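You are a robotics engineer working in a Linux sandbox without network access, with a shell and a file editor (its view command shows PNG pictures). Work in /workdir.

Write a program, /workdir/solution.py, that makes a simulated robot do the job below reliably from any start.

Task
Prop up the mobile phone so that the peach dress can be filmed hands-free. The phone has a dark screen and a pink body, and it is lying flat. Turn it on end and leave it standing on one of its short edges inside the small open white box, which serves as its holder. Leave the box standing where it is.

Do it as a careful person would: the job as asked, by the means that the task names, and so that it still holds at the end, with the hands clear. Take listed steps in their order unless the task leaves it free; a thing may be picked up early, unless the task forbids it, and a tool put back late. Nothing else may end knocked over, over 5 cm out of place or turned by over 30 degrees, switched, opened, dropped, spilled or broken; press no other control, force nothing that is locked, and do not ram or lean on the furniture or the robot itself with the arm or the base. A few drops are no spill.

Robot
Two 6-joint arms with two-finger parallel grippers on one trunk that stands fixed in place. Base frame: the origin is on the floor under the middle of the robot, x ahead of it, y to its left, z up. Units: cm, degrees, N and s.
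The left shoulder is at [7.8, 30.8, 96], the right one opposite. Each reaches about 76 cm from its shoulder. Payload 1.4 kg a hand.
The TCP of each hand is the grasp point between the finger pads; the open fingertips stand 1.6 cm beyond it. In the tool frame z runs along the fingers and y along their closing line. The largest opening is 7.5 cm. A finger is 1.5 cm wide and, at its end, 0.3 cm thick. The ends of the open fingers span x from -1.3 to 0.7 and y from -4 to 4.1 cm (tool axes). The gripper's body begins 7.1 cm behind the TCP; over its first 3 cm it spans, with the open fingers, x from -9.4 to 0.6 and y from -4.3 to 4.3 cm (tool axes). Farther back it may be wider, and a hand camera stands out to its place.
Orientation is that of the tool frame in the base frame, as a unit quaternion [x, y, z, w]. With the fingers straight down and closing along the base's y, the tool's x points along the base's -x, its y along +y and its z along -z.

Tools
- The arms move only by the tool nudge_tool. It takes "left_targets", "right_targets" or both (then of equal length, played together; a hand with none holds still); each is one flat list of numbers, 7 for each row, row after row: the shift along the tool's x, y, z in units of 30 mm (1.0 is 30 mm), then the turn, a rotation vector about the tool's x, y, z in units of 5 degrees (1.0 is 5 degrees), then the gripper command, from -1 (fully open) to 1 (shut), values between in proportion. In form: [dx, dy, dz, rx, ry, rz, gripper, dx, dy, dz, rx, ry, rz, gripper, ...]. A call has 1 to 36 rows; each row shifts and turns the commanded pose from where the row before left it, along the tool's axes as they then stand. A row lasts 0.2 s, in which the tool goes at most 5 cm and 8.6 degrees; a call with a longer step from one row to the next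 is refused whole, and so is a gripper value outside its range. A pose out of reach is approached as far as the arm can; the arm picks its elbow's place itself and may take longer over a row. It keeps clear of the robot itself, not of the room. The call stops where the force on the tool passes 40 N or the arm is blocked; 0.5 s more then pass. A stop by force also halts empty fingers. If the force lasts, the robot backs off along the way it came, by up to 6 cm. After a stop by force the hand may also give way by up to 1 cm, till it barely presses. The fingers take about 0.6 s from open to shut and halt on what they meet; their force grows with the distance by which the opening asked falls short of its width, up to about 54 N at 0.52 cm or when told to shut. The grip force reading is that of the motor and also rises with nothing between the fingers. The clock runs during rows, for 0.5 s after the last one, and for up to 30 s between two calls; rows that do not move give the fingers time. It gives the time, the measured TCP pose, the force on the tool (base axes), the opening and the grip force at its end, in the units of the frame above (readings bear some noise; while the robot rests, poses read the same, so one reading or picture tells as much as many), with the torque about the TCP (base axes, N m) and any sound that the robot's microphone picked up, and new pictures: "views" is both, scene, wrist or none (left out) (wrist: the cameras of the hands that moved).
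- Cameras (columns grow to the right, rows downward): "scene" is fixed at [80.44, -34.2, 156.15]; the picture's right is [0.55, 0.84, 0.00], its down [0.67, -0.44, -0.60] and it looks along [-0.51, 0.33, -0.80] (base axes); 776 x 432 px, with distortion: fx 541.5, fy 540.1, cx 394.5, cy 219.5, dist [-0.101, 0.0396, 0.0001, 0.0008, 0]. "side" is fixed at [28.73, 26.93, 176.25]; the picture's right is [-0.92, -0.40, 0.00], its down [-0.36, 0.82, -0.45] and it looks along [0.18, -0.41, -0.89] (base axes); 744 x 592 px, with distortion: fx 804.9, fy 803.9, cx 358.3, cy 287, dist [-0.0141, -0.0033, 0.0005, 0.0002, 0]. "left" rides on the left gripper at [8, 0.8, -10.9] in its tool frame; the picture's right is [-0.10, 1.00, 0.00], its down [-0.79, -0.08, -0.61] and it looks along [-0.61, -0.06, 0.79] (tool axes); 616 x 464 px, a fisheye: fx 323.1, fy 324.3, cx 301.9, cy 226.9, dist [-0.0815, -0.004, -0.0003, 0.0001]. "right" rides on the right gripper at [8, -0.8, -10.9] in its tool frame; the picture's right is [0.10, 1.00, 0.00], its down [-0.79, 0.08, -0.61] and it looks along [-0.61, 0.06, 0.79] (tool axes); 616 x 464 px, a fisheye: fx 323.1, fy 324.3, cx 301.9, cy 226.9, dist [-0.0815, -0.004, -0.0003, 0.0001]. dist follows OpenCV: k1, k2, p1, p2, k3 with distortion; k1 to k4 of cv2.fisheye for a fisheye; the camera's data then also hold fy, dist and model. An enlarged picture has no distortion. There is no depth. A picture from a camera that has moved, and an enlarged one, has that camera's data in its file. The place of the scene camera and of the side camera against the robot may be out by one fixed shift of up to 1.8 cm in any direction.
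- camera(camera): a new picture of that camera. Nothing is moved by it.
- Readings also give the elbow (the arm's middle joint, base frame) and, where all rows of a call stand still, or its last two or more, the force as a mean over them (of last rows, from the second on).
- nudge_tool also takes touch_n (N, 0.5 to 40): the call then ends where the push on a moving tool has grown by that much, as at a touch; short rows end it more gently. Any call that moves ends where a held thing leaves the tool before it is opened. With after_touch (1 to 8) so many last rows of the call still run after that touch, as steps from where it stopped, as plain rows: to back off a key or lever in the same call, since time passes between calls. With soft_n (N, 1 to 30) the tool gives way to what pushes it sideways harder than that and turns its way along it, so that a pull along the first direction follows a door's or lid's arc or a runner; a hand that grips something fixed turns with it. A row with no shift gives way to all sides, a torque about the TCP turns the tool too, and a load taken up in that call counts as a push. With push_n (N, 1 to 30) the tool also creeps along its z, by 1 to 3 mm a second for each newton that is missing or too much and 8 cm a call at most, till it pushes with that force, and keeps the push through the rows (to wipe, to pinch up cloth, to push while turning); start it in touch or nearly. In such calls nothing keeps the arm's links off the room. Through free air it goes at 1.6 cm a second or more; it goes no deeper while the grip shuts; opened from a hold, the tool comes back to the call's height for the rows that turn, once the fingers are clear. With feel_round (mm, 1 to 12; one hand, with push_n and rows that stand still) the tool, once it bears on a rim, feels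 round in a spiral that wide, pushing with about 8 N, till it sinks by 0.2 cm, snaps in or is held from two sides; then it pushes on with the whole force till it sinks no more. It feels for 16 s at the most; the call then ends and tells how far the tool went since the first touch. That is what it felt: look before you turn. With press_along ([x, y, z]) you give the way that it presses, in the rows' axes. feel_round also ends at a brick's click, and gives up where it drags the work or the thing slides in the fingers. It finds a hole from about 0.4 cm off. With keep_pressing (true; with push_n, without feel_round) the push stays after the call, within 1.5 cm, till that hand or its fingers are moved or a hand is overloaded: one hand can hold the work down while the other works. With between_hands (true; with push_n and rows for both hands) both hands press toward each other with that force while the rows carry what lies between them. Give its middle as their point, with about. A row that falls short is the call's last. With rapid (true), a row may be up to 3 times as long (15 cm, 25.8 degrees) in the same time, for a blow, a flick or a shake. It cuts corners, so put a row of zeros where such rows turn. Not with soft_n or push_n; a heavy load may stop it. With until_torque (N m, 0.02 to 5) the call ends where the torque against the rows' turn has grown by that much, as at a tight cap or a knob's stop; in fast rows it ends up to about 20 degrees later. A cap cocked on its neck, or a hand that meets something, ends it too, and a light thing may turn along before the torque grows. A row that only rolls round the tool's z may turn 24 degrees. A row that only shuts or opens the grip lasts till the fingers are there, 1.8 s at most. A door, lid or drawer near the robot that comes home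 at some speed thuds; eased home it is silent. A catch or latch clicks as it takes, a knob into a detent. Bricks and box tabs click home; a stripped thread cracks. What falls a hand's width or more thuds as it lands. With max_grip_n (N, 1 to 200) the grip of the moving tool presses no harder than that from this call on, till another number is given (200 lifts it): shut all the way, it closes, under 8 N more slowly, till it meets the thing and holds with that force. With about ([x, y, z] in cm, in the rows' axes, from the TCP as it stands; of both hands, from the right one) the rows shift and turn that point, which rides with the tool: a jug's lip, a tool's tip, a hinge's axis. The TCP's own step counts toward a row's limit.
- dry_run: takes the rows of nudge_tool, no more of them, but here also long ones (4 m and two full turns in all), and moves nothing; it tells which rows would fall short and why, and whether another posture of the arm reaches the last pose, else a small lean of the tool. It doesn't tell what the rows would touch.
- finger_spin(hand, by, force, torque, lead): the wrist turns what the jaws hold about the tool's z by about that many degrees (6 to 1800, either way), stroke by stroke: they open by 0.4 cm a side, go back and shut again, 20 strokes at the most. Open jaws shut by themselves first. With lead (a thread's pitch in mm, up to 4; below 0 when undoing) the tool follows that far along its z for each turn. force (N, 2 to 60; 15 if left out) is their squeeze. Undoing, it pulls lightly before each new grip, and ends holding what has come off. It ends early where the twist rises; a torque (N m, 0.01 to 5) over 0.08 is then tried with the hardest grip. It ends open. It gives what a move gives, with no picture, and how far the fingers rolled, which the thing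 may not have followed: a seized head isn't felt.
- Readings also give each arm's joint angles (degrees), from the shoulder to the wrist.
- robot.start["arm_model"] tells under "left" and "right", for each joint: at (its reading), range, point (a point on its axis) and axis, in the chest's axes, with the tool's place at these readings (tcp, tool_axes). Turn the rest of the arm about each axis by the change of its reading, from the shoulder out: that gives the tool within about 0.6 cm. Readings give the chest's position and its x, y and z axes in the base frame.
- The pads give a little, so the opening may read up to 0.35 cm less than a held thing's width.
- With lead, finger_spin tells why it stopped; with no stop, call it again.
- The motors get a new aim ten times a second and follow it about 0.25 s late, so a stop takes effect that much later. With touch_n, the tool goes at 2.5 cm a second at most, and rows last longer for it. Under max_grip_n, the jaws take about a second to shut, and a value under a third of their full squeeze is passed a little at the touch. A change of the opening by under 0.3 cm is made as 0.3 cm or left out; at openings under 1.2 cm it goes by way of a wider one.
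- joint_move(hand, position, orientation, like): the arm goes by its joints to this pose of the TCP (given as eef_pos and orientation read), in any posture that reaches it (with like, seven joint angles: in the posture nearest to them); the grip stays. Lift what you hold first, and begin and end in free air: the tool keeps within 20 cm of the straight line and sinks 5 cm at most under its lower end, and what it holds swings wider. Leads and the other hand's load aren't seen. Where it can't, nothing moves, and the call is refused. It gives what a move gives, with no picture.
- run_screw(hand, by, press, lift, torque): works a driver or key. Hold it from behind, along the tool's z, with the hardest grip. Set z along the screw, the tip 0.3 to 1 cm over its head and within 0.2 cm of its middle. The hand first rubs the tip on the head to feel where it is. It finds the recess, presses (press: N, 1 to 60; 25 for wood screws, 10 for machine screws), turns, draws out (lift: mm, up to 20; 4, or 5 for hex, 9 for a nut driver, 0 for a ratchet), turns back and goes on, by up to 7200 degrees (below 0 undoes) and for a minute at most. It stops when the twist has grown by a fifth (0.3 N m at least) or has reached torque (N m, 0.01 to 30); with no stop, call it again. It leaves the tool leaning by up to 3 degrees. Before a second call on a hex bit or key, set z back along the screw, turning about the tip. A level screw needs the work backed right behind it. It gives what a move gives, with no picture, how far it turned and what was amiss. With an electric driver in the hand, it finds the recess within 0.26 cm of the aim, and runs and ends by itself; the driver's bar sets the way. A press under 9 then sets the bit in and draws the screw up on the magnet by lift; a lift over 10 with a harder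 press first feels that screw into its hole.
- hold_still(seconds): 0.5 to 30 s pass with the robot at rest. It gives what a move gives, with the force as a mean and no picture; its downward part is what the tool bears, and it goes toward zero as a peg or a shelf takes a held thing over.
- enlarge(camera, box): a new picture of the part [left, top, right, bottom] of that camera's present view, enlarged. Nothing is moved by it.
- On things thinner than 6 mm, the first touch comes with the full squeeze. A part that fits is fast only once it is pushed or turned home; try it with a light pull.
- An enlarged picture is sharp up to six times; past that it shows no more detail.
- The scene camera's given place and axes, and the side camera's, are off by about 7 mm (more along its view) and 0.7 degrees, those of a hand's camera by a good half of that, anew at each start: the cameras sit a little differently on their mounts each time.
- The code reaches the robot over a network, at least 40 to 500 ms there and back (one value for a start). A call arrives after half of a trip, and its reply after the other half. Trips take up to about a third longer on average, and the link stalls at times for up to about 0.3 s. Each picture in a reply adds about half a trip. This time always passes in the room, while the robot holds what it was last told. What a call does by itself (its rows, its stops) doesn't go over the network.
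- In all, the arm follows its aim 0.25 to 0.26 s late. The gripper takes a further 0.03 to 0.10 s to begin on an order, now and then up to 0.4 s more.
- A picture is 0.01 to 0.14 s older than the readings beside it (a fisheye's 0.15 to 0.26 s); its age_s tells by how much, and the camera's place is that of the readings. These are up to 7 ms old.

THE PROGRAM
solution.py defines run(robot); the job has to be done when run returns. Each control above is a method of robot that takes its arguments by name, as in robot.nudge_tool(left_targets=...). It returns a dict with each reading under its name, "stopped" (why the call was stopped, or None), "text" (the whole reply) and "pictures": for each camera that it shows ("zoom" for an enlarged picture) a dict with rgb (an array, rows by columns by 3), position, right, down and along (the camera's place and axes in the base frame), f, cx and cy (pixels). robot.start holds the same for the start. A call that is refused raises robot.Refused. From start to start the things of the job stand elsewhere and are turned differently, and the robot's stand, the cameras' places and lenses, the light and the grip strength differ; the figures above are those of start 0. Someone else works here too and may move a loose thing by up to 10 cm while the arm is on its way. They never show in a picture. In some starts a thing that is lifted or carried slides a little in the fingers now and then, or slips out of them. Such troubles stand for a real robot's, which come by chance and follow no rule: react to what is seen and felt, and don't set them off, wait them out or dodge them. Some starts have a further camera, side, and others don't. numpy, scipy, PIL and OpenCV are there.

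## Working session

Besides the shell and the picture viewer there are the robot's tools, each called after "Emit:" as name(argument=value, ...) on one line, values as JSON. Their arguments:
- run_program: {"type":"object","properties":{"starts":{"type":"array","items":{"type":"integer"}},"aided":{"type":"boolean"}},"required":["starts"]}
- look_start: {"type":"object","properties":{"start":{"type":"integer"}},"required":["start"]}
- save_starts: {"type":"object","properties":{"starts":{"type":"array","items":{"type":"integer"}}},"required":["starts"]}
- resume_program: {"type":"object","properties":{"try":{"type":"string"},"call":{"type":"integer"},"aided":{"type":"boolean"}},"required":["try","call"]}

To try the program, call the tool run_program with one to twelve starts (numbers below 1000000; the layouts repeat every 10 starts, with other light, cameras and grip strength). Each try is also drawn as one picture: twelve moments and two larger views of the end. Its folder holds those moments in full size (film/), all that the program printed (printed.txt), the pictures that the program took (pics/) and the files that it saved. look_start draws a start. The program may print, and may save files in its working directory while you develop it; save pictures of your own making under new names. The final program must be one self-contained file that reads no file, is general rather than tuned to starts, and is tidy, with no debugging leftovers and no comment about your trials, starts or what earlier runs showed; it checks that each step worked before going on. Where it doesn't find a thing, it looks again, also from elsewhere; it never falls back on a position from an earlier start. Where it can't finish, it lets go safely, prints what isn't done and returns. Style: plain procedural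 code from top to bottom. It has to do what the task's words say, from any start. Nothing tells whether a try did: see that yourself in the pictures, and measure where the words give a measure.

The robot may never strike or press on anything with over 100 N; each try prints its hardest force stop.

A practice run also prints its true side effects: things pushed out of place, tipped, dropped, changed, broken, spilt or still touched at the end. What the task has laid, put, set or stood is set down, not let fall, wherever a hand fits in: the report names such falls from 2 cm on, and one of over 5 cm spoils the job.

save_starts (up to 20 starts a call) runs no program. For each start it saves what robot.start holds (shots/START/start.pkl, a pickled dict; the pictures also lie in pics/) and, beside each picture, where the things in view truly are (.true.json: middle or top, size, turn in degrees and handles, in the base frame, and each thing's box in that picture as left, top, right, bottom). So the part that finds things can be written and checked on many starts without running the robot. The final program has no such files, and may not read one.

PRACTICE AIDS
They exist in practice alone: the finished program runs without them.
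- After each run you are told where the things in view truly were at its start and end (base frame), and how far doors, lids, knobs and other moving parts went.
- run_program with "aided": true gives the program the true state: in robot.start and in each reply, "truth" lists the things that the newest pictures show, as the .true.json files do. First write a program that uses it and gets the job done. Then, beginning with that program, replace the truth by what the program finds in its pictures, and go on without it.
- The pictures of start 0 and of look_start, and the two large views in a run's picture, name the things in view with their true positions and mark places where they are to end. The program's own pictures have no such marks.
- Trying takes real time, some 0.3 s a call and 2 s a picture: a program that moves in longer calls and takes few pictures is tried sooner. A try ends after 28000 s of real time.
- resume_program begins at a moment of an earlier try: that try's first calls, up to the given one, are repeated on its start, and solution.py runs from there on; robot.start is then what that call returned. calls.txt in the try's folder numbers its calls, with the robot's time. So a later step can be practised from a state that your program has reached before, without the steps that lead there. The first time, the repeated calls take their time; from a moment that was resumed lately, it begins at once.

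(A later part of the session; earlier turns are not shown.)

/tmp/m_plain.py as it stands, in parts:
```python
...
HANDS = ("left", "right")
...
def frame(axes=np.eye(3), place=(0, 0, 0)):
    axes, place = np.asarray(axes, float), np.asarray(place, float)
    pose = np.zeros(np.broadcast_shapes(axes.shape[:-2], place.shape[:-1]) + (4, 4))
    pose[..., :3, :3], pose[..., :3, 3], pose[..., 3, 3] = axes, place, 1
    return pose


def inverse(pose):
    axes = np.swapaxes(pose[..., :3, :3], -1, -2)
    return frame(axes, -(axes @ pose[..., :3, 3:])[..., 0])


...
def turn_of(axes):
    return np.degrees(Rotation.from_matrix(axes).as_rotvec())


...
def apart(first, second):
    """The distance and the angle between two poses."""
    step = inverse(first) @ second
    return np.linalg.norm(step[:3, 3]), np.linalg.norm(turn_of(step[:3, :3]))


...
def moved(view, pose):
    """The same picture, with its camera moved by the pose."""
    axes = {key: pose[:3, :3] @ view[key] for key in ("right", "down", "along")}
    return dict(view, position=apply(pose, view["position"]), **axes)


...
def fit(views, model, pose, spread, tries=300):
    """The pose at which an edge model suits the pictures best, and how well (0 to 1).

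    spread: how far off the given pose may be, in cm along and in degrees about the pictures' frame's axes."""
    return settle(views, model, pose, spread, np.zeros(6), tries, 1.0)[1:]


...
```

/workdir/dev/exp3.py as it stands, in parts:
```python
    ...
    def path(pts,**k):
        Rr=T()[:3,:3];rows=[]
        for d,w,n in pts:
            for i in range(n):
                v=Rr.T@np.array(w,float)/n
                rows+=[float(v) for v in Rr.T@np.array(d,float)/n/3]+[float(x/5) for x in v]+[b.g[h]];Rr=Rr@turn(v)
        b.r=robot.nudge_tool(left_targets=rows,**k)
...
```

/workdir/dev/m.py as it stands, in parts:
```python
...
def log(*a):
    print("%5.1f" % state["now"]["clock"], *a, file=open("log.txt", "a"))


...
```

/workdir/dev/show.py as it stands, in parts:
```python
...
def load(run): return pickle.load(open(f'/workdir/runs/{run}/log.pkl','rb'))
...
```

```bash
cd /workdir; cat src/g_task.py src/z_debug.py
```

```text
# ---------------------------------------------------------------- the steps

TIPS = np.array([[x, y, 1.6] for y in (-OPEN / 2, OPEN / 2) for x in (-0.7, 0.45)])


def fingertips(lying, pose):
    """The near finger's gap to the lying phone, and the heights of the near and the far tip over its upper face."""
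    tips = apply(inverse(lying) @ pose, TIPS).reshape(2, 2, 3)
    near, far = sorted((finger[finger[:, 2].argmin()] - 0.45 * Z for finger in tips), key=lambda tip: tip[1])
    return -PHONE[1] - near[1] + max(-near[2] - 0.95, 0) * (far[2] - near[2]) / OPEN, near[2], far[2]


def straddling(lying, grasp, roll, finger, height, gap):
    """The rolled grasp with one tip (1 near, 2 far) at this height and the near finger at this gap."""
    pose = lying @ frame(turn(roll * X)) @ grasp
    pose = shifted(pose, (height - fingertips(lying, pose)[finger]) * lying[:3, 2])
    return shifted(pose, (fingertips(lying, pose)[0] - gap) * lying[:3, 1])


def straddle(hand, phone, grasp):
    """Bring the barely wider jaws round the phone. Gives the phone as last seen, or None if that failed.

    The near finger goes down beside it and closes up to its edge, which leads the far finger past the other."""
    half_turn, normal = outward(hand, phone), phone[:3, 2]
    lean, roll = slant(), best_roll(hand, phone, grasp)[1]
    log("roll", best_roll(hand, phone, grasp))  #D
    beside, past, home = (-1.5, (lean, 2, -0.9), 1.9 - 0.04 * roll) if state["raised"] else (-0.75, (3, 2, -0.7), 1.0)
    grasp, left = half_turn @ grasp, dict(aim=5, lower=4, push=5, pass_edge=3, sink=2)
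    while phone is not None:
        lying, pose, force = phone @ half_turn, tool(hand), state["now"][hand + "_wrist_force"][2]
        gap, near, far = fingertips(lying, pose)
        log(" tips", np.array([gap, near, far]), "along %.2f" % (inverse(lying) @ pose @ inverse(grasp))[0, 3], "spare %.0f" % joints(hand, pose)[1], state["now"][hand + "_wrist_force"])  #D
        if near < 0.4 and gap < -0.3 or far < -0.1 and gap > 0.6 or force > 12:
            return None
        if angle_between(phone[:3, 2], normal) > 5:
            return phone if max(near, far) < -0.9 else None
        if far < -0.45:
            step, goals = "sink", [straddling(lying, grasp, roll, 2, -home, 0.05)]
            square = apart(pose, goals[0])[1] < 3
            if (far < 0.45 - home and square, far < -0.75, far < -0.55)[2 - left[step]]:
                return phone
        elif near < beside + 0.45 and gap > 0.1 and left["pass_edge"] == 3:
            step, goals = "push", [shifted(pose, lying[:3, :3] @ [0, min(gap + 0.25, 1.4), max(0.55 - far, 0)])]
        elif near < beside + 0.45:
            step, goals = "pass_edge", [straddling(lying, grasp, *past, -0.1)]
        else:
            step, goals = "aim", [straddling(lying, grasp, lean, 1, height, 1.1) for height in (min(near, 2.8), 1.0)]
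            distance, twist = apart(pose, goals[1])
            if near < -0.3 or gap > 0.65 and distance < 1.1 and twist < 3:
                step, goals = "lower", [straddling(lying, grasp, lean, 1, beside, np.clip(gap, 0.3, 1.0))]
            elif near < 1:
                goals = [shifted(pose, (1.5 - near) * lying[:3, 2]), goals[1]]
        left[step] -= 1
        if left[step] < 0 or not follow(hand, goals, pace=0.5 if near < 2 else 1.2):
            return None
        phone = see_phone(hand, phone, 0.7, (3, 0.7, 2), 0.17)
    return None


def lift(hand, phone):
    """Raise the gripped phone as straight as the arm reaches, but away from the table's edge if it lay near that."""
    rise = 6.5 * Z + np.clip(state["front"] - 1 - phone[0, 3], 0, 6) * X
    poses = shifted(tool(hand), rise + np.arange(5)[:, None] * inward(hand, tool(hand)))
    follow(hand, [poses[np.argmax(np.minimum(joints(hand, poses)[1], 12))]], pace=0.7)


def pick(hand, phone, grasp):
    """Take the lying phone by its width and lift it."""
    park(OTHER[hand])
    set_jaws(hand, OPEN)
    if not travel(hand, over(hand, rolled(hand, phone, grasp, slant()))):
        return False
    check_mount(hand)
    for _ in range(3):
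        phone = see_phone(hand, phone, 2.2, 4, 0.23, fit_widely)
        refined = None if phone is None else best_pick(phone, [hand], grasp)[2]
        if refined is None:
            state["missed"].append(grasp)
            break
        grasp = refined
        log("plan", grasp[:3, 3], grasp[:3, 0])  #D
        between = straddle(hand, phone, grasp)
        if between is not None:
            width = set_jaws(hand, 0)
            log(" shut", width)  #D
            if width > 6.5:
                state["grasps"][hand], state["rest"] = inverse(between) @ tool(hand), between
                lift(hand, between)
                return holding(hand)
            set_jaws(hand, OPEN)
        state["missed"].append(grasp)
        follow(hand, [backed(shifted(tool(hand), 2 * Z), 2), over(hand, rolled(hand, phone, grasp, slant()))], pace=1.0)
    return False


def held(hand):
    """The phone as the camera of the hand that holds it sees it, or None."""
    for slack, tilt, least in ((0.8, 6, 0.25), (2, 18, 0.2)) if holding(hand) else ():
        phone = see_phone(hand, tool(hand) @ inverse(state["grasps"][hand]), slack, tilt, least)
        if phone is not None:
            state["grasps"][hand] = inverse(phone) @ tool(hand)
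            return phone
    return None


def centre_jaws(hand, phone):
    """Move the jaws sideways till the phone is midway between them, so that shutting doesn't lever it."""
    for _ in range(2):
        phone = see_phone(hand, phone, 0.6, 1.5, 0.25)
        aside = 0 if phone is None else (phone[:3, 3] - tool(hand)[:3, 3]) @ phone[:3, 2]
        log(" aside %.2f" % aside, state["now"][hand + "_wrist_force"])  #D
        if not 0.4 < abs(aside) < 2:
            return
        follow(hand, [shifted(tool(hand), aside * phone[:3, 2])], pace=0.5)


def take(taker, phone, hold):
    """From a view of the phone in the other hand, go in and grip it by its faces; draw back if that misses."""
    state["jaws"][taker] = 1 - 2 * AJAR / OPEN
    if follow(taker, [phone @ backed(hold, 11), phone @ backed(hold, 6.5)], pace=1.5):
        phone = see_phone(taker, phone, 0.9, 2.5, 0.2)
        if phone is not None and follow(taker, [phone @ backed(hold, 4.5), phone @ hold], pace=0.8):
            centre_jaws(taker, phone)
            width = set_jaws(taker, 3, 2, 1, 0)
            log("taken", width, state["now"][taker + "_wrist_force"])  #D
            state["grasps"][taker] = hold
            if 0.6 < width < 1.4 and held(taker) is not None and 3.6 < state["grasps"][taker][0, 3] < 7.2:
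                log("hold", state["grasps"][taker][:3, 3])  #D
                return True
            state["grasps"][taker] = None
            set_jaws(taker, AJAR)
    follow(taker, [backed(tool(taker), 10)], pace=1.5)
    set_jaws(taker, OPEN)
    return False


def hand_over(giver):
    """Pass the phone to the other hand, which takes it by its faces at the camera end.

    The two arms read their poses differently, so the taker looks till it sees the phone where it expects it."""
    taker = OTHER[giver]
    if held(giver) is None:
        return False
    grasp, holds = state["grasps"][giver], rank_holds(taker)
    meeting = best_meeting(giver, grasp, tool(giver), holds, meeting_places())[1]
    if meeting is None:
        return False
    merit, meeting, hold = best_meeting(giver, grasp, tool(giver), holds, np.r_[[meeting], meeting_places(meeting)])
    log("meeting %.1f" % merit, meeting[:3, 3], heading(-hold[:3, 2]).round(), hold[2, 1])  #D
    park(taker)
    if not travel(giver, meeting @ grasp):
        return False
    set_jaws(taker, OPEN)
    offset = frame()
    for choice in range(4):
        phone = held(giver)
        if phone is None:
            return False
        guess = offset @ phone
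        travel(taker, rank_peeks(taker, guess, hold)[choice])
        check_mount(taker)
        seen = see_phone(taker, guess, 2.5, 7, 0.26, fit_widely) if holding(giver) else None
        if seen is None:
            continue
        offset = seen @ inverse(phone)
        if apart(seen, guess)[0] < 2 and take(taker, seen, hold):
            state["grasps"][giver], state["rest"] = None, offset @ state["rest"]
            set_jaws(giver, OPEN)
            pose, away = tool(giver), -np.sign(grasp[2, 2]) * phone[:3, 2]
            follow(giver, [backed(shifted(pose, 3 * away), 1), backed(shifted(pose, 6 * away), 5)], pace=1.0)
            return holding(taker)
    return False


def lower_into_box(hand, way, boxes):
    """Steer the phone down to the box's floor by how the cameras see it against the box. True if it got there."""
    box, grasp = state["box"], state["grasps"][hand]
    guess, spread, wanted = inverse(box) @ tool(hand) @ inverse(grasp), [2.2] * 3 + [5] * 3, HOVER
    for _ in range(12):
        views = views_at_box(boxes, guess[2, 3] + PHONE[0] + spread[2] + 0.5)
        if not holding(hand) or not views or wanted > INSIDE and OTHER[hand] not in views:
            return False
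        phone, quality = fit(list(views.values()), phone_edges, guess, spread)
        log_rel(list(views.values()), guess, phone, quality, 0, 0)  #D
        if quality < (0.18 if wanted > 3 else 0.13):
            return False
        height, force = foot_height(phone), state["now"][hand + "_wrist_force"][2]
        goal = standing(way, height)
        miss = np.abs(apply(goal, -PHONE[0] * X) - apply(phone, -PHONE[0] * X))
        twist = apart(phone, goal)[1]
        log("  height %.1f" % height, "miss", miss, "%.1f" % twist, state["now"][hand + "_wrist_force"])  #D
        if wanted < 0 and height < 1.7:
            return True
        if force > 9 or wanted < INSIDE and height > wanted + 2.5:
            return False
        if wanted > INSIDE:
            sure = apart(phone, guess)[0] < 0.8
            aligned = sure and miss[0] < 0.8 and miss[1] < 0.35 and twist < 3 and height < INSIDE + 2.5
            heights = [INSIDE + 0.5, INSIDE - 2.5] if aligned else [HOVER, INSIDE + 1.5]
        else:
            heights = [max(height - 3.5, 1.5) if height > 2.7 else -0.3]
        start, wanted = tool(hand), heights[-1]
        place = shifted(box, apply(start, inverse(grasp)[:3, 3]) - apply(box, phone[:3, 3]))
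        in_hand = inverse(place @ phone) @ start
        if not follow(hand, [place @ standing(way, height) @ in_hand for height in heights], pace=0.7):
            return False
        guess = inverse(place) @ tool(hand) @ inverse(in_hand)
        spread = [1.2, 1.2, 1.2, 3, 3, 3] if wanted > INSIDE else [0.5, 0.5, 0.15, 2, 2, 2]
    return False


def let_go(hand):
    """Open slowly, so that the phone settles, and less wide than the box's mouth; then take the hand away."""
    width = state["now"][hand + "_opening"] + 0.4
    state["grasps"][hand] = None
    set_jaws(hand, *np.linspace(width, max(width, 3.3), 5).clip(0, OPEN))
    follow(hand, [backed(shifted(tool(hand), 2 * Z), 3), backed(shifted(tool(hand), 6 * Z), 7)], pace=1.0)
    park(hand)


def put(hand):
    """Stand the held phone in the box, while the other hand's camera watches, and let go."""
    idle, box, grasp = OTHER[hand], state["box"], state["grasps"][hand]
    merit, way = best_put(hand, grasp)
    log("put %.1f" % merit, way)  #D
    hover, down = (box @ standing(way, height) @ grasp for height in (HOVER, 0))
    hover = shifted(hover, 3 * Z + 3 * inward(hand, hover))
    if merit < -2 or not travel(idle, best_watch(idle, box[:3, 3] + 7 * Z, box[:3, 0], [tool(hand), hover, down])):
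        return False
    boxes = {camera: state["boxes"][camera] for camera in state["fixed"] if camera in state["boxes"]}
    boxes[idle] = see_box(idle, box, 2) if travel(hand, hover) else None
    if boxes[idle] is None:
        return False
    boxes = {camera: pose @ frame(turn(180 * (pose[:3, 0] @ box[:3, 0] < 0) * Z)) for camera, pose in boxes.items()}
    done = lower_into_box(hand, way, boxes)
    if holding(hand) and not done:
        follow(hand, [shifted(tool(hand), (hover[2, 3] - tool(hand)[2, 3]) * Z)], pace=1.0)
        return False
    state["floor"] = TABLE + 2 * PHONE[0] + 1
    let_go(hand)
    return done


def lay_down(hand):
    """Lower the held phone to where it lay, as flat as the arm allows, and let go."""
    ways = list(itertools.product((0, 15, 30, 45), (0, 180), (0, 180)))
    rest = frame(turn(heading(state["rest"][:3, 0]) * Z), state["rest"][:3, 3])
    phones = [shifted(rest @ frame(turn(end * Z) @ turn(-pitch * Y) @ turn(face * X)),
                      PHONE[0] * np.sin(np.radians(pitch)) * Z) for pitch, end, face in ways]
    poses = np.array(phones) @ state["grasps"][hand]
    merit = np.minimum(ease(hand, poses, TABLE), 2) - [pitch / 15 + face / 360 for pitch, _, face in ways]
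    pose = poses[merit.argmax()]
    log("lay down", ways[merit.argmax()], ease(hand, pose, TABLE))  #D
    park(OTHER[hand])
    travel(hand, shifted(pose, 5 * Z + 2 * inward(hand, pose)))
    follow(hand, [shifted(pose, 2 * Z), shifted(pose, -0.5 * Z)], pace=0.5, touch_n=12)
    let_go(hand)


def begin(robot):
    pictures = robot.start["pictures"]
    state.clear()
    state.update(robot=robot, now=dict(robot.start), jaws={hand: -1 for hand in HANDS},
                 grasps={hand: None for hand in HANDS}, mounts={hand: frame() for hand in HANDS},
                 fixed=[camera for camera in pictures if camera not in HANDS], boxes={}, box=frame(),
                 missed=[], floor=CLUTTER, front=46)
    state["gains"] = {camera: colour_gains(camera, view) for camera, view in pictures.items()}
    state["lenses"] = {camera: moved(view, inverse(tool(camera))) if camera in HANDS else view
                       for camera, view in pictures.items()}
    state["dress"] = find_dress([dict(view, rgb=view["rgb"] * state["gains"][camera])
                                 for camera, view in pictures.items()])


def run(robot):
    begin(robot)
    worked, setbacks, in_a_row = False, 0, 0
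    while setbacks < SETBACKS:
        phone = survey(in_doubt=not worked)
        holder = next((hand for hand in HANDS if holding(hand)), None)
        if phone is None:
            worked, setbacks, trouble = False, setbacks + 3, "the box or the phone is not in sight"
        elif not isinstance(phone, str):
            if "rest" not in state:
                state["front"] = phone[0, 3] - 8
            merit, hand, grasp = best_pick(phone, HANDS)
            if hand is None:
                worked, setbacks, trouble = False, setbacks + 3, "the phone lies where neither hand can take it"
            else:
                log("plan", "%.1f" % merit, hand, grasp[:3, 3], grasp[:3, 0])  #D
                worked, trouble = pick(hand, phone, grasp), "the phone could not be picked up"
        elif phone == "standing":
            for hand in HANDS:
                park(hand)
            print("The phone stands in the box.")
            return
        elif holder is None:
            worked, trouble = False, "the phone slipped out of the fingers"
        elif leaves_foot_free(state["grasps"][holder]):
            worked, trouble = put(holder), "the phone could not be lowered into the box"
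        else:
            worked, trouble = hand_over(holder), "the phone could not be passed to the other hand"
        setbacks, in_a_row = setbacks + (not worked), 0 if worked else in_a_row + 1
        if not worked:
            log("FAILED", trouble)  #D
            print("failed at %.0f" % state["now"]["clock"])  #D
            for hand in HANDS:
                if not holding(hand):
                    park(hand)
                elif in_a_row >= 3 or setbacks >= SETBACKS:
                    lay_down(hand)
    print("Not done: the phone does not stand in the box;", trouble + ".")


import pickle as _pickle, traceback as _tb
np.set_printoptions(precision=2, suppress=True, linewidth=200)
_LOG = []
_TRUE = {}


def log(*a):
    print("%5.1f" % state["now"]["clock"], *a, file=open("log.txt", "a"))


def log_rel(views, guess, phone, quality, slack, tilt):
    for v in views:
        v["entry"]["fits"].append(dict(pose=v["box"] @ phone, rel=phone, guess=guess, group=views[0]["entry"]["n"], slack=slack, tilt=tilt))
    t = {x["name"]: x for e in _LOG[-3:] for x in e["truth"] or [] if "centre" in x and len(x.get("size", [])) == 3}
    extra = ""
    if "phone" in t and "small gift box" in t:
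        b = t["small gift box"]
        extra = "true %s tilt %s" % (np.abs(apply(inverse(frame(turn(b["yaw"] * Z), b["centre"])), t["phone"]["centre"])) * [np.sign(phone[0, 3]), np.sign(phone[1, 3]), 1], t["phone"].get("tilt"))
    log(" rel %.2f" % quality, "centre", phone[:3, 3], extra, "foot", apply(phone, -PHONE[0] * X), "up", phone[:3, 0], "moved", phone[:3, 3] - guess[:3, 3], turn_of(phone[:3, :3] @ guess[:3, :3].T))


def log_picture(camera, reply, key):
    _LOG.append(dict(cam=camera, pic=reply["pictures"][key], tools={h: tool(h) for h in HANDS}, mounts=dict(state["mounts"]),
                     grasps=dict(state["grasps"]), box=state["box"], lenses={c: dict(v, rgb=v["rgb"][:, :, :0]) for c, v in state["lenses"].items()}, truth=reply.get("truth"), clock=state["now"]["clock"], n=len(_LOG)))
    for t in reply.get("truth") or []:
        if "centre" in t and len(t.get("size", [])) == 3 and t["name"] in ("phone", "small gift box", "glasses case"):
            v = (t["centre"], t.get("yaw"), t.get("tilt"))
            if t["name"] not in _TRUE or np.abs(np.subtract(_TRUE[t["name"]][0], v[0])).max() > 0.35:
                log("      TRUE", t["name"], *v)
                _TRUE[t["name"]] = v


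def note_fit(view=None, **k):
    _LOG[-1].setdefault("fits", []).append(k)


_run = run


def run(robot):
    _LOG.clear(); _TRUE.clear()
    try:
        _run(robot)
    except Exception:
        print(_tb.format_exc()[-900:])
    _pickle.dump(_LOG, open("log.pkl", "wb"))
```

```bash
cd /workdir; cat dev/offheld.py; cat lg.sh brief.sh force.sh; ls runs | tail -20; cat dev/ed.py
```

```text
from show import *
import glob,os
for d in sorted(glob.glob('/workdir/runs/02[1-8]_*')+glob.glob('/workdir/runs/03[02]_*')):
    if not os.path.exists(d+'/log.pkl'): continue
    run=os.path.basename(d);L=load(run);seen=0;last=None
    for e in L:
        c=e['cam']
        if c in HANDS and e['grasps'][c] is not None and e.get('fits') and 'guess' in e['fits'][0] and 'rel' not in e['fits'][0] and abs(e['grasps'][c][2,2])>0.5:
            f=e['fits'][0];g=f['guess']
            if last==e['clock']: continue
            last=e['clock']
            v=dict(e['pic']);v['rgb']=v['rgb']*e['gains'];view=moved(v,inverse(g))
            old=inverse(g)@f['pose']
            ch,q=fit([view],phone_edges,frame(),[.45]*3+[6]*3)
            big=apart(frame(),old)
            if apart(ch,old)[0]>0.3 or apart(ch,old)[1]>2.5 or q<0.27 or big[0]>0.8 or big[1]>8:
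                print(run,e['n'],'tilt %.0f'%np.degrees(np.arcsin(e['grasps'][c][0,2])),'old',old[:3,3].round(1),turn_of(old[:3,:3]).round(),'new %.2f'%q,ch[:3,3].round(1),turn_of(ch[:3,:3]).round())
#!/bin/bash
# lg.sh run t0 t1 : compact log between two clock times
awk -v a=${2:-0} -v b=${3:-9999} '$1+0>=a && $1+0<=b' /workdir/runs/$1/log.txt | grep -v "${X:- reg}" | awk '/ see /{printf "[%s] ", $4; next} / box (scene|side)/{printf "{%s %s} ", $3, $4; next} {print}' | sed 's/np.float64//g; s/  */ /g' | cut -c1-${W:-150}
#!/bin/bash
# brief.sh RUNPREFIX : hand-over and failure lines of each try
for d in /workdir/runs/$1_*; do echo -n "${d##*_}: "; grep -v "TRUE\|still" $d/log.txt | awk '/ plan -?[0-9]/{printf "plan %s %s; ",$3,$4} /peeks/{p=1} p&&/ see /{printf "[%s] ",$4} /taken/{printf "w %s ",$3} / hold /{p=0; gsub(/[\[\]]/,""); printf "hold %s; ",$3} / put /{printf "put %s%s%s; ",$3,$4,$5} /stopped/{printf "STOP(%s) ",substr($0,15,60)} /FAILED/{p=0;printf "FAIL@%s %s; ",$1,$7" "$8" "$9} END{print ""}'; done
#!/bin/bash
# force.sh 'python lines' : debug build with overrides
cd /workdir; ./build.sh >/dev/null; (cat dev/m.py; echo; echo "$1") > solution.py; python3 -m py_compile solution.py
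029_start62
030_start63
030_start64
030_start65
030_start66
030_start67
030_start68
030_start69
030_start70
030_start71
030_start72
030_start74
030_start76
031_start64
032_start44
032_start53
032_start57
032_start64
032_start68
032_start70
def sub(f,a,b):
    s=open('/workdir/src/'+f).read();assert s.count(a)==1,(f,a,s.count(a));open('/workdir/src/'+f,'w').write(s.replace(a,b))
def between(f,a,b,new):
    s=open('/workdir/src/'+f).read();i=s.index(a);j=s.index(b,i) if b else len(s);open('/workdir/src/'+f,'w').write(s[:i]+new+s[j:])
```

```bash
cd /workdir; grep -v ' reg\|still' runs/032_start44/log.txt | cut -c1-150 | head -70
```

```text
  0.0       TRUE phone [59.0, 11.0, 84.6] -90.0 0
  0.0       TRUE small gift box [52.8, -6.4, 84.8] 109.0 0
  0.0       TRUE glasses case [59.0, 11.0, 81.0] -90.0 0
  0.0 box scene 0.77 [53.3  -6.86 83.17] [  0.27   0.63 108.93] [ 0.01  0.05 -0.04]
  0.0 box side 0.59 [53.61 -7.64 84.07] [ -0.4    0.25 108.27] [ 0.03 -0.06 -0.04]
  0.0 phone scene 0.40 [59.57 10.4  82.95] [0.01 0.01 1.  ] 90.0 [0.73 0.  ]
  0.0 phone side 0.52 [59.78  9.66 84.01] [-0.01  0.01  1.  ] 90.0 [0.37 0.  ]
  0.0 plan -2.5 left [-1.  0.  0.] [ 0.79  0.   -0.62]
  0.0 travel right -0.1 0 0 20
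 14.1 travel left 0.0 0 0 29
 20.9 mount left 0.84 [-0.52  0.11  0.01] [-0.24 -0.03  0.13]
 20.9 see left 0.44 [ 1.13  1.09 -1.57] [ 5.23 -0.89 -0.42]
 20.9 plan [-1.  0.  0.] [ 0.72  0.   -0.69]
 20.9 roll (np.float64(1.5154109595630727), np.int64(15))
 20.9  tips [2.81 5.06 7.97] along -8.79 spare 34 [-5.2, -0.8, -1.2]
 27.1 see left 0.43 [-0.09 -0.48  0.4 ] [-0.19 -0.53 -0.29]
 27.1  tips [0.92 1.47 3.95] along -0.26 spare 25 [0.4, 0.5, 1.1]
 30.4 see left 0.33 [-0.09 -0.27  0.05] [-0.02  0.04 -0.23]
 30.4  tips [ 1.37 -1.72  0.56] along -0.03 spare 26 [-3.3, 1.2, 0.8]
 33.1 see left 0.31 [ 0.09 -0.21  0.17] [ 0.08  0.09 -0.01]
 33.1  tips [ 0.48 -2.09  0.15] along 0.21 spare 20 [-7.1, 1.1, -0.5]
 35.6 see left 0.32 [ 0.03 -0.12  0.07] [0.13 0.04 0.23]
 35.6  tips [-0.02 -1.95  0.26] along 0.31 spare 16 [-7.5, 0.7, 0.5]
 38.0 see left 0.31 [ 0.08 -0.25  0.04] [0.2  0.18 0.7 ]
 38.0  tips [ 0.14 -2.96 -0.69] along 0.29 spare 16 [-3.6, 0.2, 1.4]
 40.5 see left 0.26 [ 0.1  -0.07  0.07] [-0.69 -0.2   0.89]
 40.5  tips [ 0.12 -3.21 -1.18] along 0.30 spare 14 [-5.6, -0.4, 1.1]
 43.0  shut 7.19
 46.2       TRUE phone [56.9, 12.0, 88.0] -89.0 8
 46.2       TRUE glasses case [58.6, 11.3, 81.0] -89.0 0
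 46.2 box scene 0.77 [53.3  -6.86 83.17] [  0.27   0.62 108.93] [0.07 0.   0.04]
 46.2 box side 0.76 [53.58 -7.64 84.12] [ -0.33   0.15 108.21] [-0.31 -0.11  0.6 ]
 46.2 see left 0.49 [ 0.39  0.12 -1.75] [  4.36 -14.33  -0.74]
 46.2 meeting -0.1 [58.07  8.8  98.23] -60.0 1.0
 46.2 travel left -0.6 6 0 44
 54.8 stopped left stopped in row 13 (left hand): the held thing left the tool; the commanded pose is now the measured one
 56.1 FAILED the phone could not be passed to the other hand
 56.1 travel left 0.0 0 0 23
 61.8       TRUE phone [-21.6, 100.9, 0.7] 124.0 1
 61.8 box scene 0.77 [53.3  -6.86 83.17] [  0.27   0.62 108.93] [-0.    0.05 -0.05]
 61.8 box side 0.77 [53.59 -7.64 84.1 ] [ -0.32   0.16 108.26] [-0.28 -0.11  0.56]
 61.8  rel 0.10 centre [-0.84 -0.21  2.72] true [-125.68  -35.41   84.1 ] tilt 1 foot [ 0.24 -0.23 -4.6 ] up [-0.15  0.    0.99] moved [0. 0. 0.] [0. 
 61.8  rel 0.14 centre [-0.14  0.05  2.74] true [-125.68   35.41   84.1 ] tilt 1 foot [ 1.9  -0.02 -4.37] up [-0.27  0.01  0.96] moved [0. 0. 0.] [0. 
 61.8 phone scene 0.12 [52.35 -3.85 83.76] [0.03 0.06 1.  ] 21.0 [0.02 0.02]
 61.8 phone side 0.17 [57.58  9.43 85.88] [ 0.03 -0.01  1.  ] -88.0 [0.02 0.03]
 61.8 travel left 0.3 0 0 25
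 76.3 travel right 0.0 0 0 21
 83.8 box right 0.69 [54.14 -5.88 85.22] [ -5.75  -2.95 110.11] [ 0.39  0.19 -0.01]
 83.8  rel 0.08 centre [-2.96 -0.05  2.76] true [-125.68  -35.41   84.1 ] tilt 1 foot [-1.18 -0.16 -4.42] up [-0.24  0.01  0.97] moved [0. 0. 0.] [0. 
 83.8 phone right 0.18 [36.77 40.32 84.55] [-0.1   0.04  0.99] -89.0 [0.02 0.02]
 83.8 travel left 5.8 0 0 12
 91.5 travel right 4.1 0 0 10
 96.8 box right 0.66 [54.08 -6.65 85.72] [ -5.6   -1.51 109.83] [-0.12 -0.06  0.21]
 96.8  rel 0.09 centre [2.28 0.26 2.59] true [125.68  35.41  84.1 ] tilt 1 foot [ 2.29  0.3  -4.81] up [-0.   -0.01  1.  ] moved [0. 0. 0.] [0. 0. 0.]
 96.8 phone right 0.13 [37.43  6.84 80.5 ] [-0.12  0.08  0.99] 88.0 [0.13 0.03]
 96.8 travel left 6.3 0 0 13
104.7 travel right 2.6 0 0 15
111.2 box right 0.63 [54.25 -5.13 85.71] [ -5.41  -4.38 109.56] [-0.11  0.    0.07]
111.2  rel 0.10 centre [-0.85  0.25  2.53] true [-125.68   35.41   84.1 ] tilt 1 foot [-0.65  0.27 -4.87] up [-0.03 -0.    1.  ] moved [0. 0. 0.] [0. 
111.2 phone right 0.18 [60.07 13.74 84.48] [-0.08  0.01  1.  ] 91.0 [0.01 0.01]
111.2 FAILED the box or the phone is not in sight
111.2 travel left 0.0 0 0 18
120.1 travel right 0.0 0 0 27
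126.6 box scene 0.77 [53.3  -6.86 83.17] [  0.27   0.62 108.94] [-0.    0.05 -0.05]
126.6 box side 0.77 [53.58 -7.64 84.11] [ -0.33   0.15 108.24] [-0.28 -0.11  0.56]
126.6  rel 0.09 centre [-1.23 -0.01  2.78] true [-125.68  -35.41   84.1 ] tilt 1 foot [-0.48  0.02 -4.58] up [-0.1  -0.    0.99] moved [0. 0. 0.] [0. 
126.6  rel 0.14 centre [-0.14 -0.    2.77] true [-125.68  -35.41   84.1 ] tilt 1 foot [ 1.89  0.02 -4.35] up [-0.27 -0.    0.96] moved [0. 0. 0.] [0. 
126.6 phone scene 0.11 [52.4  -4.17 83.98] [-0.01  0.09  1.  ] 19.0 [0.03 0.02]
126.6 phone side 0.17 [57.54  9.41 85.95] [ 0.03 -0.01  1.  ] -89.0 [0.02 0.04]
126.6 travel left 0.0 0 0 25
```

```bash
cd /workdir; ls runs/032_start44 runs/032_start44/film; sed -n 1,60p runs/032_start44/calls.txt | cut -c1-140; python3 dev/offheld.py 2>/dev/null | head -0; cd dev; timeout 500 python3 offheld.py
```

```text
runs/032_start44:
calls.txt
film
film.png
log.pkl
log.txt
pics
printed.txt
solution.py

runs/032_start44/film:
00_0s.png
01_21s.png
02_38s.png
03_62s.png
04_76s.png
05_105s.png
06_127s.png
07_157s.png
08_191s.png
09_230s.png
10_257s.png
11_322s.png
1 0.2 s camera
2 0.7 s camera
3 1.9 s enlarge
4 3.1 s enlarge
5 4.9 s enlarge
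6 6.7 s enlarge
7 12.8 s nudge_tool
8 14.1 s nudge_tool
9 20.9 s nudge_tool
10 21.2 s enlarge
11 21.7 s enlarge
12 27.1 s nudge_tool
13 27.5 s enlarge
14 30.4 s nudge_tool
15 30.8 s enlarge
16 33.1 s nudge_tool
17 33.5 s enlarge
18 35.6 s nudge_tool
19 35.9 s enlarge
20 38.0 s nudge_tool
21 38.4 s enlarge
22 40.5 s nudge_tool
23 40.8 s enlarge
24 43.0 s nudge_tool
25 46.2 s nudge_tool
26 46.5 s camera
27 47.1 s camera
28 48.3 s enlarge
29 49.6 s enlarge
30 50.3 s enlarge
31 54.8 s nudge_tool
32 56.1 s hold_still
33 61.8 s nudge_tool
34 62.1 s camera
35 62.6 s camera
36 63.7 s enlarge
37 64.9 s enlarge
38 65.5 s enlarge
39 66.1 s enlarge
40 68.1 s enlarge
41 70.0 s enlarge
42 76.3 s nudge_tool
43 76.6 s camera
44 83.8 s nudge_tool
45 84.1 s camera
46 85.2 s enlarge
47 85.9 s enlarge
48 87.8 s enlarge
49 91.5 s nudge_tool
50 91.8 s camera
51 96.8 s nudge_tool
52 97.2 s camera
53 98.2 s enlarge
54 98.8 s enlarge
55 100.7 s enlarge
56 104.7 s nudge_tool
57 105.0 s camera
58 111.2 s nudge_tool
59 111.5 s camera
60 112.6 s enlarge
022_start0 241 tilt -46 old [ 0.1  0.1 -1.5] [  1. -12.  -1.] new 0.28 [-0.  0.  0.] [0. 0. 0.]
022_start13 18 tilt -47 old [ 0.2 -0.1 -1.7] [ -0. -14.   1.] new 0.33 [ 0.  0. -0.] [ 0.  0. -0.]
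022_start14 18 tilt -46 old [ 0.1 -0.1 -1.2] [  0. -10.  -0.] new 0.51 [ 0.1 -0.1 -1.2] [  0. -10.  -1.]
022_start16 20 tilt -51 old [ 0.4 -0.2 -0.4] [ 3. -3. -0.] new 0.52 [-0.   0.  -0.4] [ 3. -2. -0.]
022_start4 18 tilt -47 old [ 0.1 -0.  -1.2] [  0. -10.  -1.] new 0.53 [ 0.1 -0.  -1.2] [  0. -10.  -1.]
023_start0 17 tilt -43 old [ 0.1  0.  -1.3] [ -0. -11.  -0.] new 0.54 [ 0.1  0.  -1.3] [ -0. -11.  -0.]
023_start0 18 tilt -54 old [ 0.3 -0.1  0.8] [0. 3. 0.] new 0.53 [ 0.3 -0.1  0.8] [ 0.  3. -0.]
023_start24 18 tilt -44 old [ 0.1  0.  -1.5] [  0. -13.  -0.] new 0.27 [ 0. -0.  0.] [ 0. -0. -0.]
023_start26 17 tilt -44 old [ 0.1 -0.2 -1.4] [ -0. -12.   1.] new 0.32 [-0.  -0.1  0. ] [-0. -0.  0.]
023_start8 18 tilt -43 old [ 0.5 -0.  -1.5] [ -0. -14.   1.] new 0.32 [ 0.  -0.1 -0. ] [ 0. -0.  0.]
025_start24 18 tilt -44 old [ 0.1  0.  -1.4] [  0. -11.  -0.] new 0.27 [ 0.  0. -0.] [ 0. -0.  0.]
025_start26 17 tilt -44 old [ 0.2 -0.1 -1.5] [  0. -12.   1.] new 0.31 [ 0.  -0.1  0. ] [ 0. -0.  0.]
025_start44 18 tilt -45 old [ 0.1 -0.1 -1.3] [  0. -11.   1.] new 0.28 [ 0. -0.  0.] [0. 0. 0.]
027_start2 18 tilt 38 old [ 0.  -0.2 -0.5] [ 9. -1.  0.] new 0.34 [ 0.  -0.2 -0.5] [ 9. -1.  0.]
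028_start57 18 tilt -10 old [-0.  -0.2 -1. ] [-2.  1.  0.] new 0.46 [-0.  -0.2 -1. ] [-2.  1.  0.]
030_start64 16 tilt -44 old [ 0.1 -0.  -0.2] [11.  5. -3.] new 0.38 [ 0.1 -0.  -0.2] [11.  5. -3.]
032_start44 18 tilt -45 old [ 0.4  0.1 -1.8] [  4. -14.  -1.] new 0.27 [-0.1 -0.2 -0.2] [ 5. -0. -1.]
032_start64 17 tilt -44 old [ 0.3 -0.1 -2. ] [ -0. -16.   2.] new 0.27 [ 0.  0. -0.] [ 0. -0. -0.]
```

```bash
cd /workdir; for f in $(grep -l "left the tool\|slipped" runs/0[23]*/log.txt); do echo "== $f"; grep -v ' reg\|still\| box \| rel \|tips\| see ' $f | grep -B3 -A6 "left the tool" | grep "left the tool\|TRUE phone\| phone s\|meeting\|shut" | cut -c1-110; done 2>/dev/null | head -120
```

```text
== runs/020_start0/log.txt
 35.0       TRUE phone [52.9, 7.0, 88.0] -89.0 4
 35.0 meeting 0.3 [51.09  9.14 96.95] -50.0 1.0
 39.6 stopped left stopped in row 4 (left hand): the held thing left the tool; the commanded pose is now the m
 47.5       TRUE phone [53.6, 6.9, 84.6] -85.0 0
 47.5 phone scene 0.56 [53.65  7.8  83.98] [ 0.02 -0.01  1.  ] 95.0 [0.52 0.03]
 47.5 phone side 0.58 [54.57  7.31 83.97] [-0.01  0.    1.  ] 95.0 [0.54 0.02]
120.3       TRUE phone [46.0, 7.6, 80.5] -93.0 0
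127.2  shut 7.26
129.3 stopped left stopped in row 7 (left hand): the held thing left the tool; the commanded pose is now the m
137.2       TRUE phone [45.9, 8.2, 80.5] -92.0 0
137.2 phone scene 0.53 [45.99  8.96 80.25] [ 0.02 -0.    1.  ] 88.0 [1.05 0.13]
137.2 phone side 0.48 [46.83  8.63 79.95] [-0.   -0.01  1.  ] 88.0 [0.63 0.02]
== runs/021_start44/log.txt
 41.2  shut 7.16
 44.5 meeting -0.2 [52.95 14.43 92.6 ] 60.0 -1.0
 50.4 stopped left stopped in row 4 (left hand): the held thing left the tool; the commanded pose is now the m
 58.0 phone scene 0.43 [58.7  12.37 82.82] [0.01 0.01 1.  ] 94.0 [1.08 0.  ]
 58.0 phone side 0.53 [59.02 11.51 83.99] [-0.01  0.01  1.  ] 93.0 [0.36 0.01]
== runs/027_start2/log.txt
 38.2       TRUE phone [53.6, 5.5, 88.0] -90.0 12
 38.2 meeting 0.3 [47.99  3.24 94.61] 60.0 -1.0
 42.6 stopped right stopped in row 4 (right hand): the held thing left the tool; the commanded pose is now the
 50.9       TRUE phone [53.1, 4.4, 84.6] -98.0 0
 50.9 phone scene 0.49 [52.76  4.02 83.37] [-0.01  0.    1.  ] 82.0 [0.48 0.03]
 50.9 phone side 0.51 [51.34  3.83 83.7 ] [-0. -0.  1.] 82.0 [1.07 0.04]
== runs/027_start9/log.txt
184.3       TRUE phone [39.8, 2.0, 80.5] -80.0 0
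187.2  shut 7.25
190.5 stopped right stopped in row 12 (right hand): the held thing left the tool; the commanded pose is now th
198.4       TRUE phone [39.9, 1.3, 80.5] -81.0 0
198.4 phone scene 0.41 [38.32  1.49 79.55] [0. 0. 1.] 99.0 [0.58 0.01]
198.4 phone side 0.50 [39.57  2.79 80.11] [-0.01 -0.01  1.  ] 99.0 [0.62 0.01]
255.5       TRUE phone [40.2, 1.0, 84.9] -80.0 2
255.5 meeting -1.3 [49.31  3.12 94.14] 60.0 -1.0
260.4 stopped right stopped in row 8 (right hand): the held thing left the tool; the commanded pose is now the
268.3       TRUE phone [39.3, 3.6, 80.6] -93.0 179
268.3 phone scene 0.53 [37.72  3.83 79.7 ] [-0.01 -0.01 -1.  ] 87.0 [ 1.22 -0.01]
268.3 phone side 0.52 [38.97  5.18 79.87] [ 0.    0.02 -1.  ] 87.0 [1.17 0.  ]
== runs/028_start62/log.txt
 34.7  shut 7.24
 37.7 meeting 0.9 [46.4  10.18 97.14] -60.0 1.0
 42.0 stopped left stopped in row 4 (left hand): the held thing left the tool; the commanded pose is now the m
 49.4 phone scene 0.50 [55.2   5.45 83.52] [-0.01 -0.    1.  ] 92.0 [1.16 0.03]
 49.4 phone side 0.52 [54.38  4.56 83.18] [-0. -0.  1.] 92.0 [0.68 0.01]
 80.6  shut 7.24
 83.1 stopped left stopped in row 7 (left hand): the held thing left the tool; the commanded pose is now the m
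 91.1 phone scene 0.54 [56.3   5.73 83.54] [-0.  0.  1.] 93.0 [1.19 0.04]
 91.1 phone side 0.54 [55.48  4.85 83.15] [-0. -0.  1.] 94.0 [0.54 0.01]
== runs/030_start67/log.txt
 38.3  shut 7.28
 41.5 stopped left stopped in row 10 (left hand): the held thing left the tool; the commanded pose is now the 
 49.5 phone side 0.51 [47.64  6.94 84.71] [-0.01 -0.01  1.  ] 90.0 [0.77 0.03]
== runs/030_start68/log.txt
 42.1  shut 7.27
 45.2 meeting 1.0 [50.37  3.34 97.54] -60.0 1.0
 51.2 stopped left stopped in row 5 (left hand): the held thing left the tool; the commanded pose is now the m
 59.1 phone scene 0.47 [51.58  5.22 85.4 ] [0.02 0.01 1.  ] 96.0 [0.85 0.01]
 59.1 phone side 0.55 [52.81  5.21 83.74] [-0.03  0.01  1.  ] 97.0 [0.38 0.02]
== runs/030_start70/log.txt
 42.0  shut 7.25
 45.0 meeting 0.6 [48.    8.57 93.66] 50.0 1.0
 51.2 stopped left stopped in row 9 (left hand): the held thing left the tool; the commanded pose is now the m
 58.4 phone scene 0.49 [38.26 12.85 80.31] [ 0.02 -0.01  1.  ] 130.0 [0.73 0.01]
 58.4 phone side 0.45 [40.39 11.94 79.29] [-0. -0.  1.] 130.0 [1.04 0.02]
127.0  shut 7.25
130.6 stopped left stopped in row 12 (left hand): the held thing left the tool; the commanded pose is now the 
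137.5 phone side 0.16 [54.54  7.91 80.81] [0.03 0.03 1.  ] 92.0 [0.03 0.02]
== runs/032_start44/log.txt
 46.2 meeting -0.1 [58.07  8.8  98.23] -60.0 1.0
 54.8 stopped left stopped in row 13 (left hand): the held thing left the tool; the commanded pose is now the 
 61.8       TRUE phone [-21.6, 100.9, 0.7] 124.0 1
 61.8 phone scene 0.12 [52.35 -3.85 83.76] [0.03 0.06 1.  ] 21.0 [0.02 0.02]
 61.8 phone side 0.17 [57.58  9.43 85.88] [ 0.03 -0.01  1.  ] -88.0 [0.02 0.03]
== runs/032_start70/log.txt
 35.9  shut 7.25
 39.0 stopped left stopped in row 10 (left hand): the held thing left the tool; the commanded pose is now the 
 47.0       TRUE phone [54.3, 6.8, 84.6] -87.0 0
 47.0 phone scene 0.52 [51.9   9.43 84.21] [ 0.02 -0.01  1.  ] 93.0 [0.8  0.01]
 47.0 phone side 0.53 [53.92  8.49 83.47] [-0.01 -0.01  1.  ] 93.0 [0.8  0.03]
```

View /workdir/runs/032_start44/film.png

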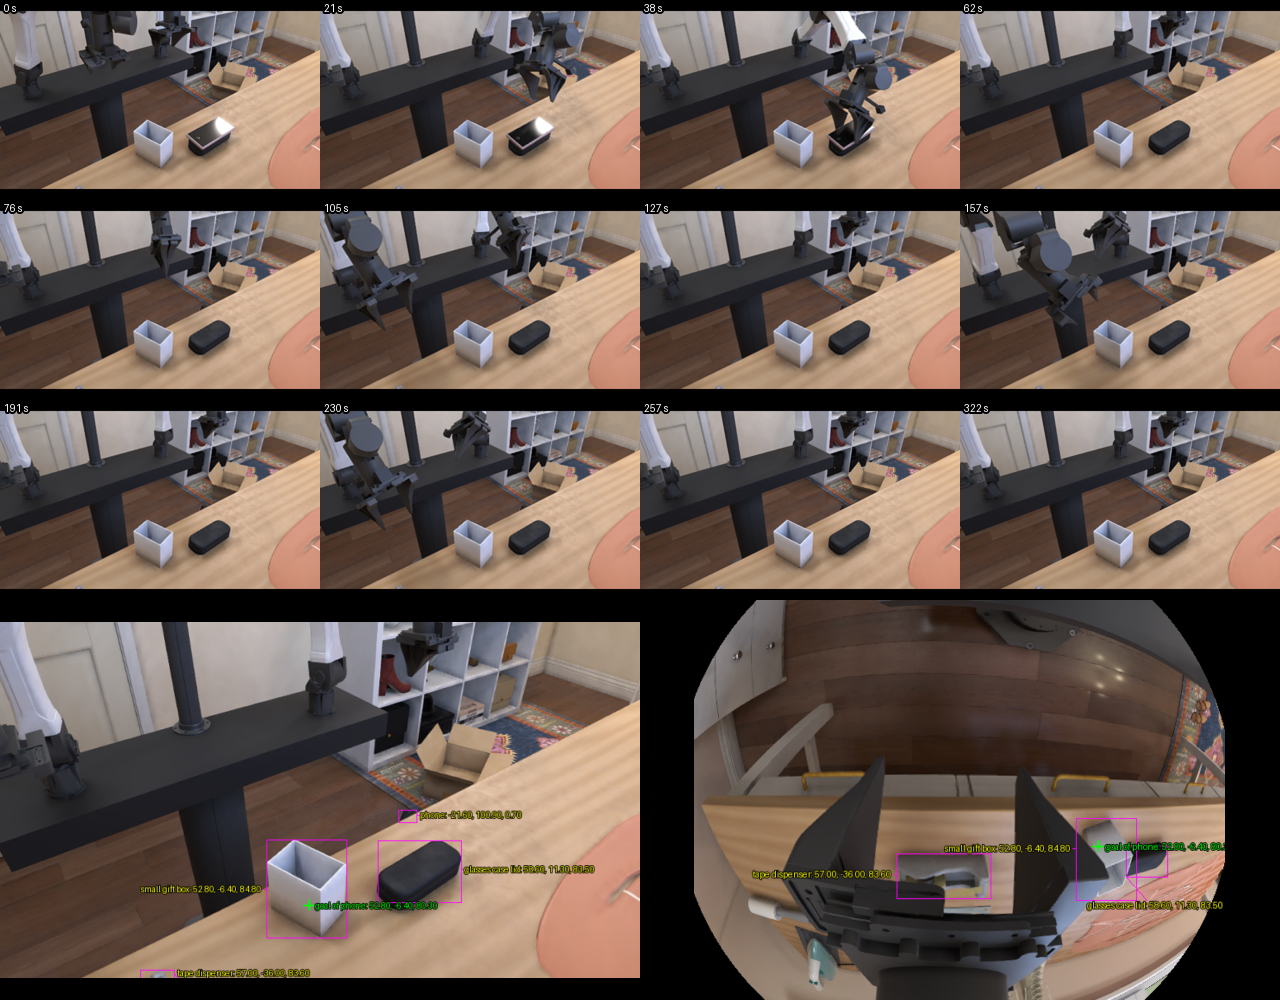

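```bash
cd /workdir/dev; cat > offheld.py <<'E'
from show import *
import glob,os,sys
sp=[float(x) for x in sys.argv[1].split(',')]
n=0
for d in sorted(glob.glob('/workdir/runs/02[1-8]_*')+glob.glob('/workdir/runs/03[02]_*')):
    if not os.path.exists(d+'/log.pkl'): continue
    run=os.path.basename(d);L=load(run);seen=0;last=None
    for e in L:
        c=e['cam']
        if c in HANDS and e['grasps'][c] is not None and e.get('fits') and 'guess' in e['fits'][0] and 'rel' not in e['fits'][0]:
            f=e['fits'][0];g=f['guess']
            if last==e['clock']: continue
            last=e['clock'];n+=1
            v=dict(e['pic']);v['rgb']=v['rgb']*e['gains'];view=moved(v,inverse(g))
            old=inverse(g)@f['pose']
            ch,q=fit([view],phone_edges,frame(),sp)
            big=apart(frame(),old)
            if apart(ch,old)[0]>0.3 or apart(ch,old)[1]>2.5 or q<0.25 or abs(ch[2,3])>0.6:
                print(run,e['n'],'face' if abs(e['grasps'][c][2,2])<0.5 else 'tilt %.0f'%np.degrees(np.arcsin(e['grasps'][c][0,2])),'old',old[:3,3].round(1),turn_of(old[:3,:3]).round(),'new %.2f'%q,ch[:3,3].round(1),turn_of(ch[:3,:3]).round())
print(n)
E
timeout 550 python3 offheld.py 0.8,0.8,0.25,6,6,6
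```

```text
021_start46 22 face old [0.  0.2 0.1] [-1.  1. -3.] new 0.28 [ 0.  -0.1  0.1] [0. 1. 0.]
022_start0 241 tilt -46 old [ 0.1  0.1 -1.5] [  1. -12.  -1.] new 0.28 [0. 0. 0.] [ 0.  0. -0.]
022_start0 249 face old [-0.   0.1 -0.5] [ 4. -4. -0.] new 0.37 [ 0.3  0.6 -0.5] [ 3. -4. -0.]
022_start13 18 tilt -47 old [ 0.2 -0.1 -1.7] [ -0. -14.   1.] new 0.33 [ 0.  0. -0.] [ 0.  0. -0.]
022_start13 38 face old [-0.   0.  -0.2] [ 1. -5. -0.] new 0.25 [ 0.  -0.  -0.2] [ 1. -4.  1.]
022_start14 18 tilt -46 old [ 0.1 -0.1 -1.2] [  0. -10.  -0.] new 0.26 [-0.  -0.2 -0. ] [ 0. -0.  1.]
022_start16 20 tilt -51 old [ 0.4 -0.2 -0.4] [ 3. -3. -0.] new 0.53 [-0.   0.1 -0.4] [ 3. -2. -0.]
022_start16 30 face old [ 0.1  0.  -0.1] [ 1. -3.  0.] new 0.24 [ 0.2 -0.1 -0.2] [ 1. -4.  1.]
022_start4 18 tilt -47 old [ 0.1 -0.  -1.2] [  0. -10.  -1.] new 0.25 [ 0.  -0.1  0. ] [ 0. -0.  1.]
022_start6 28 face old [-1.  -0.  -0.3] [ 1. -3.  2.] new 0.27 [-0.1  0.1 -0.2] [ 1. -4.  3.]
023_start0 17 tilt -43 old [ 0.1  0.  -1.3] [ -0. -11.  -0.] new 0.27 [ 0.  0. -0.] [-0.  0. -0.]
023_start0 18 tilt -54 old [ 0.3 -0.1  0.8] [0. 3. 0.] new 0.53 [ 0.4 -0.2  0.8] [ 0.  3. -0.]
023_start0 22 face old [ 0.2  0.2 -0.1] [-3.  2.  1.] new 0.23 [ 0.2  0.2 -0.1] [-3.  2.  1.]
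023_start24 18 tilt -44 old [ 0.1  0.  -1.5] [  0. -13.  -0.] new 0.27 [ 0. -0.  0.] [ 0. -0. -0.]
023_start26 17 tilt -44 old [ 0.1 -0.2 -1.4] [ -0. -12.   1.] new 0.32 [-0.  -0.1  0. ] [-0. -0.  0.]
023_start34 38 face old [ 0.4 -0.1 -0.1] [ 3. -2. -0.] new 0.20 [ 0.4  0.1 -0.1] [ 3. -1.  0.]
023_start8 18 tilt -43 old [ 0.5 -0.  -1.5] [ -0. -14.   1.] new 0.32 [ 0.  -0.1 -0. ] [ 0. -0.  0.]
025_start24 18 tilt -44 old [ 0.1  0.  -1.4] [  0. -11.  -0.] new 0.27 [ 0.  0. -0.] [ 0. -0. -0.]
025_start24 26 face old [ 0.3  0.4 -0.2] [ 1. -1.  1.] new 0.42 [ 0.1 -0.3 -0.2] [ 1. -0.  0.]
025_start26 17 tilt -44 old [ 0.2 -0.1 -1.5] [  0. -12.   1.] new 0.31 [ 0.  -0.1  0. ] [ 0. -0.  0.]
025_start26 25 face old [0. 0. 0.] [0. 0. 0.] new 0.28 [0.1 0.4 0. ] [-3.  2.  2.]
025_start26 31 face old [0. 0. 0.] [0. 0. 0.] new 0.29 [0.  0.3 0. ] [-3.  2.  2.]
025_start26 37 face old [0. 0. 0.] [0. 0. 0.] new 0.29 [-0.2  0.5  0. ] [-3.  2.  3.]
025_start34 26 face old [ 0.1 -0.   0. ] [ 3.  1. -1.] new 0.21 [-0.1 -0.   0. ] [ 3.  0. -1.]
025_start44 18 tilt -45 old [ 0.1 -0.1 -1.3] [  0. -11.   1.] new 0.28 [ 0. -0.  0.] [0. 0. 0.]
025_start44 26 face old [ 0.4 -0.  -0.2] [ 1. -1.  4.] new 0.47 [ 0.1  0.2 -0.2] [ 1. -1.  4.]
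027_start2 45 face old [0.5 0.1 0.5] [-1. -0. -1.] new 0.48 [0.3 0.7 0.4] [-2. -0. -0.]
028_start54 27 face old [0.3 0.2 0.1] [-0. -1.  1.] new 0.19 [0.3 0.2 0. ] [-0. -2.  0.]
028_start57 18 tilt -10 old [-0.  -0.2 -1. ] [-2.  1.  0.] new 0.47 [-0.  -0.2 -1. ] [-2.  1.  0.]
028_start57 23 face old [ 1.   0.1 -0.1] [ 0. -0.  2.] new 0.35 [ 0.9  0.6 -0.1] [-0. -0.  1.]
028_start59 24 face old [-0.1  0.9 -0.1] [-0.  0.  2.] new 0.45 [0.  0.5 0.1] [-4. -0.  2.]
028_start60 22 face old [-0.  -0.5  0.2] [ 1.  1. -1.] new 0.24 [-0.  -0.5  0.2] [ 1.  1. -1.]
028_start62 60 face old [-0.5  0.2  0.4] [1. 1. 3.] new 0.28 [-0.4 -0.3  0.3] [1. 1. 2.]
030_start76 23 face old [0.  0.2 0.1] [-0.  1. -3.] new 0.25 [0.  0.2 0.1] [-0.  1. -3.]
032_start44 18 tilt -45 old [ 0.4  0.1 -1.8] [  4. -14.  -1.] new 0.27 [-0.1 -0.2 -0.2] [ 5. -0. -1.]
032_start53 25 face old [-0.3 -0.1  0.5] [ 3.  0. -0.] new 0.33 [-0.4 -0.3  0.2] [-2. -0. -1.]
032_start64 17 tilt -44 old [ 0.3 -0.1 -2. ] [ -0. -16.   2.] new 0.27 [ 0.  0. -0.] [ 0. -0.  0.]
032_start64 18 face old [-0.2  0.2 -2.3] [  4. -11.  -4.] new 0.21 [ 0.6 -0.  -0.1] [1. 4. 3.]
219
```

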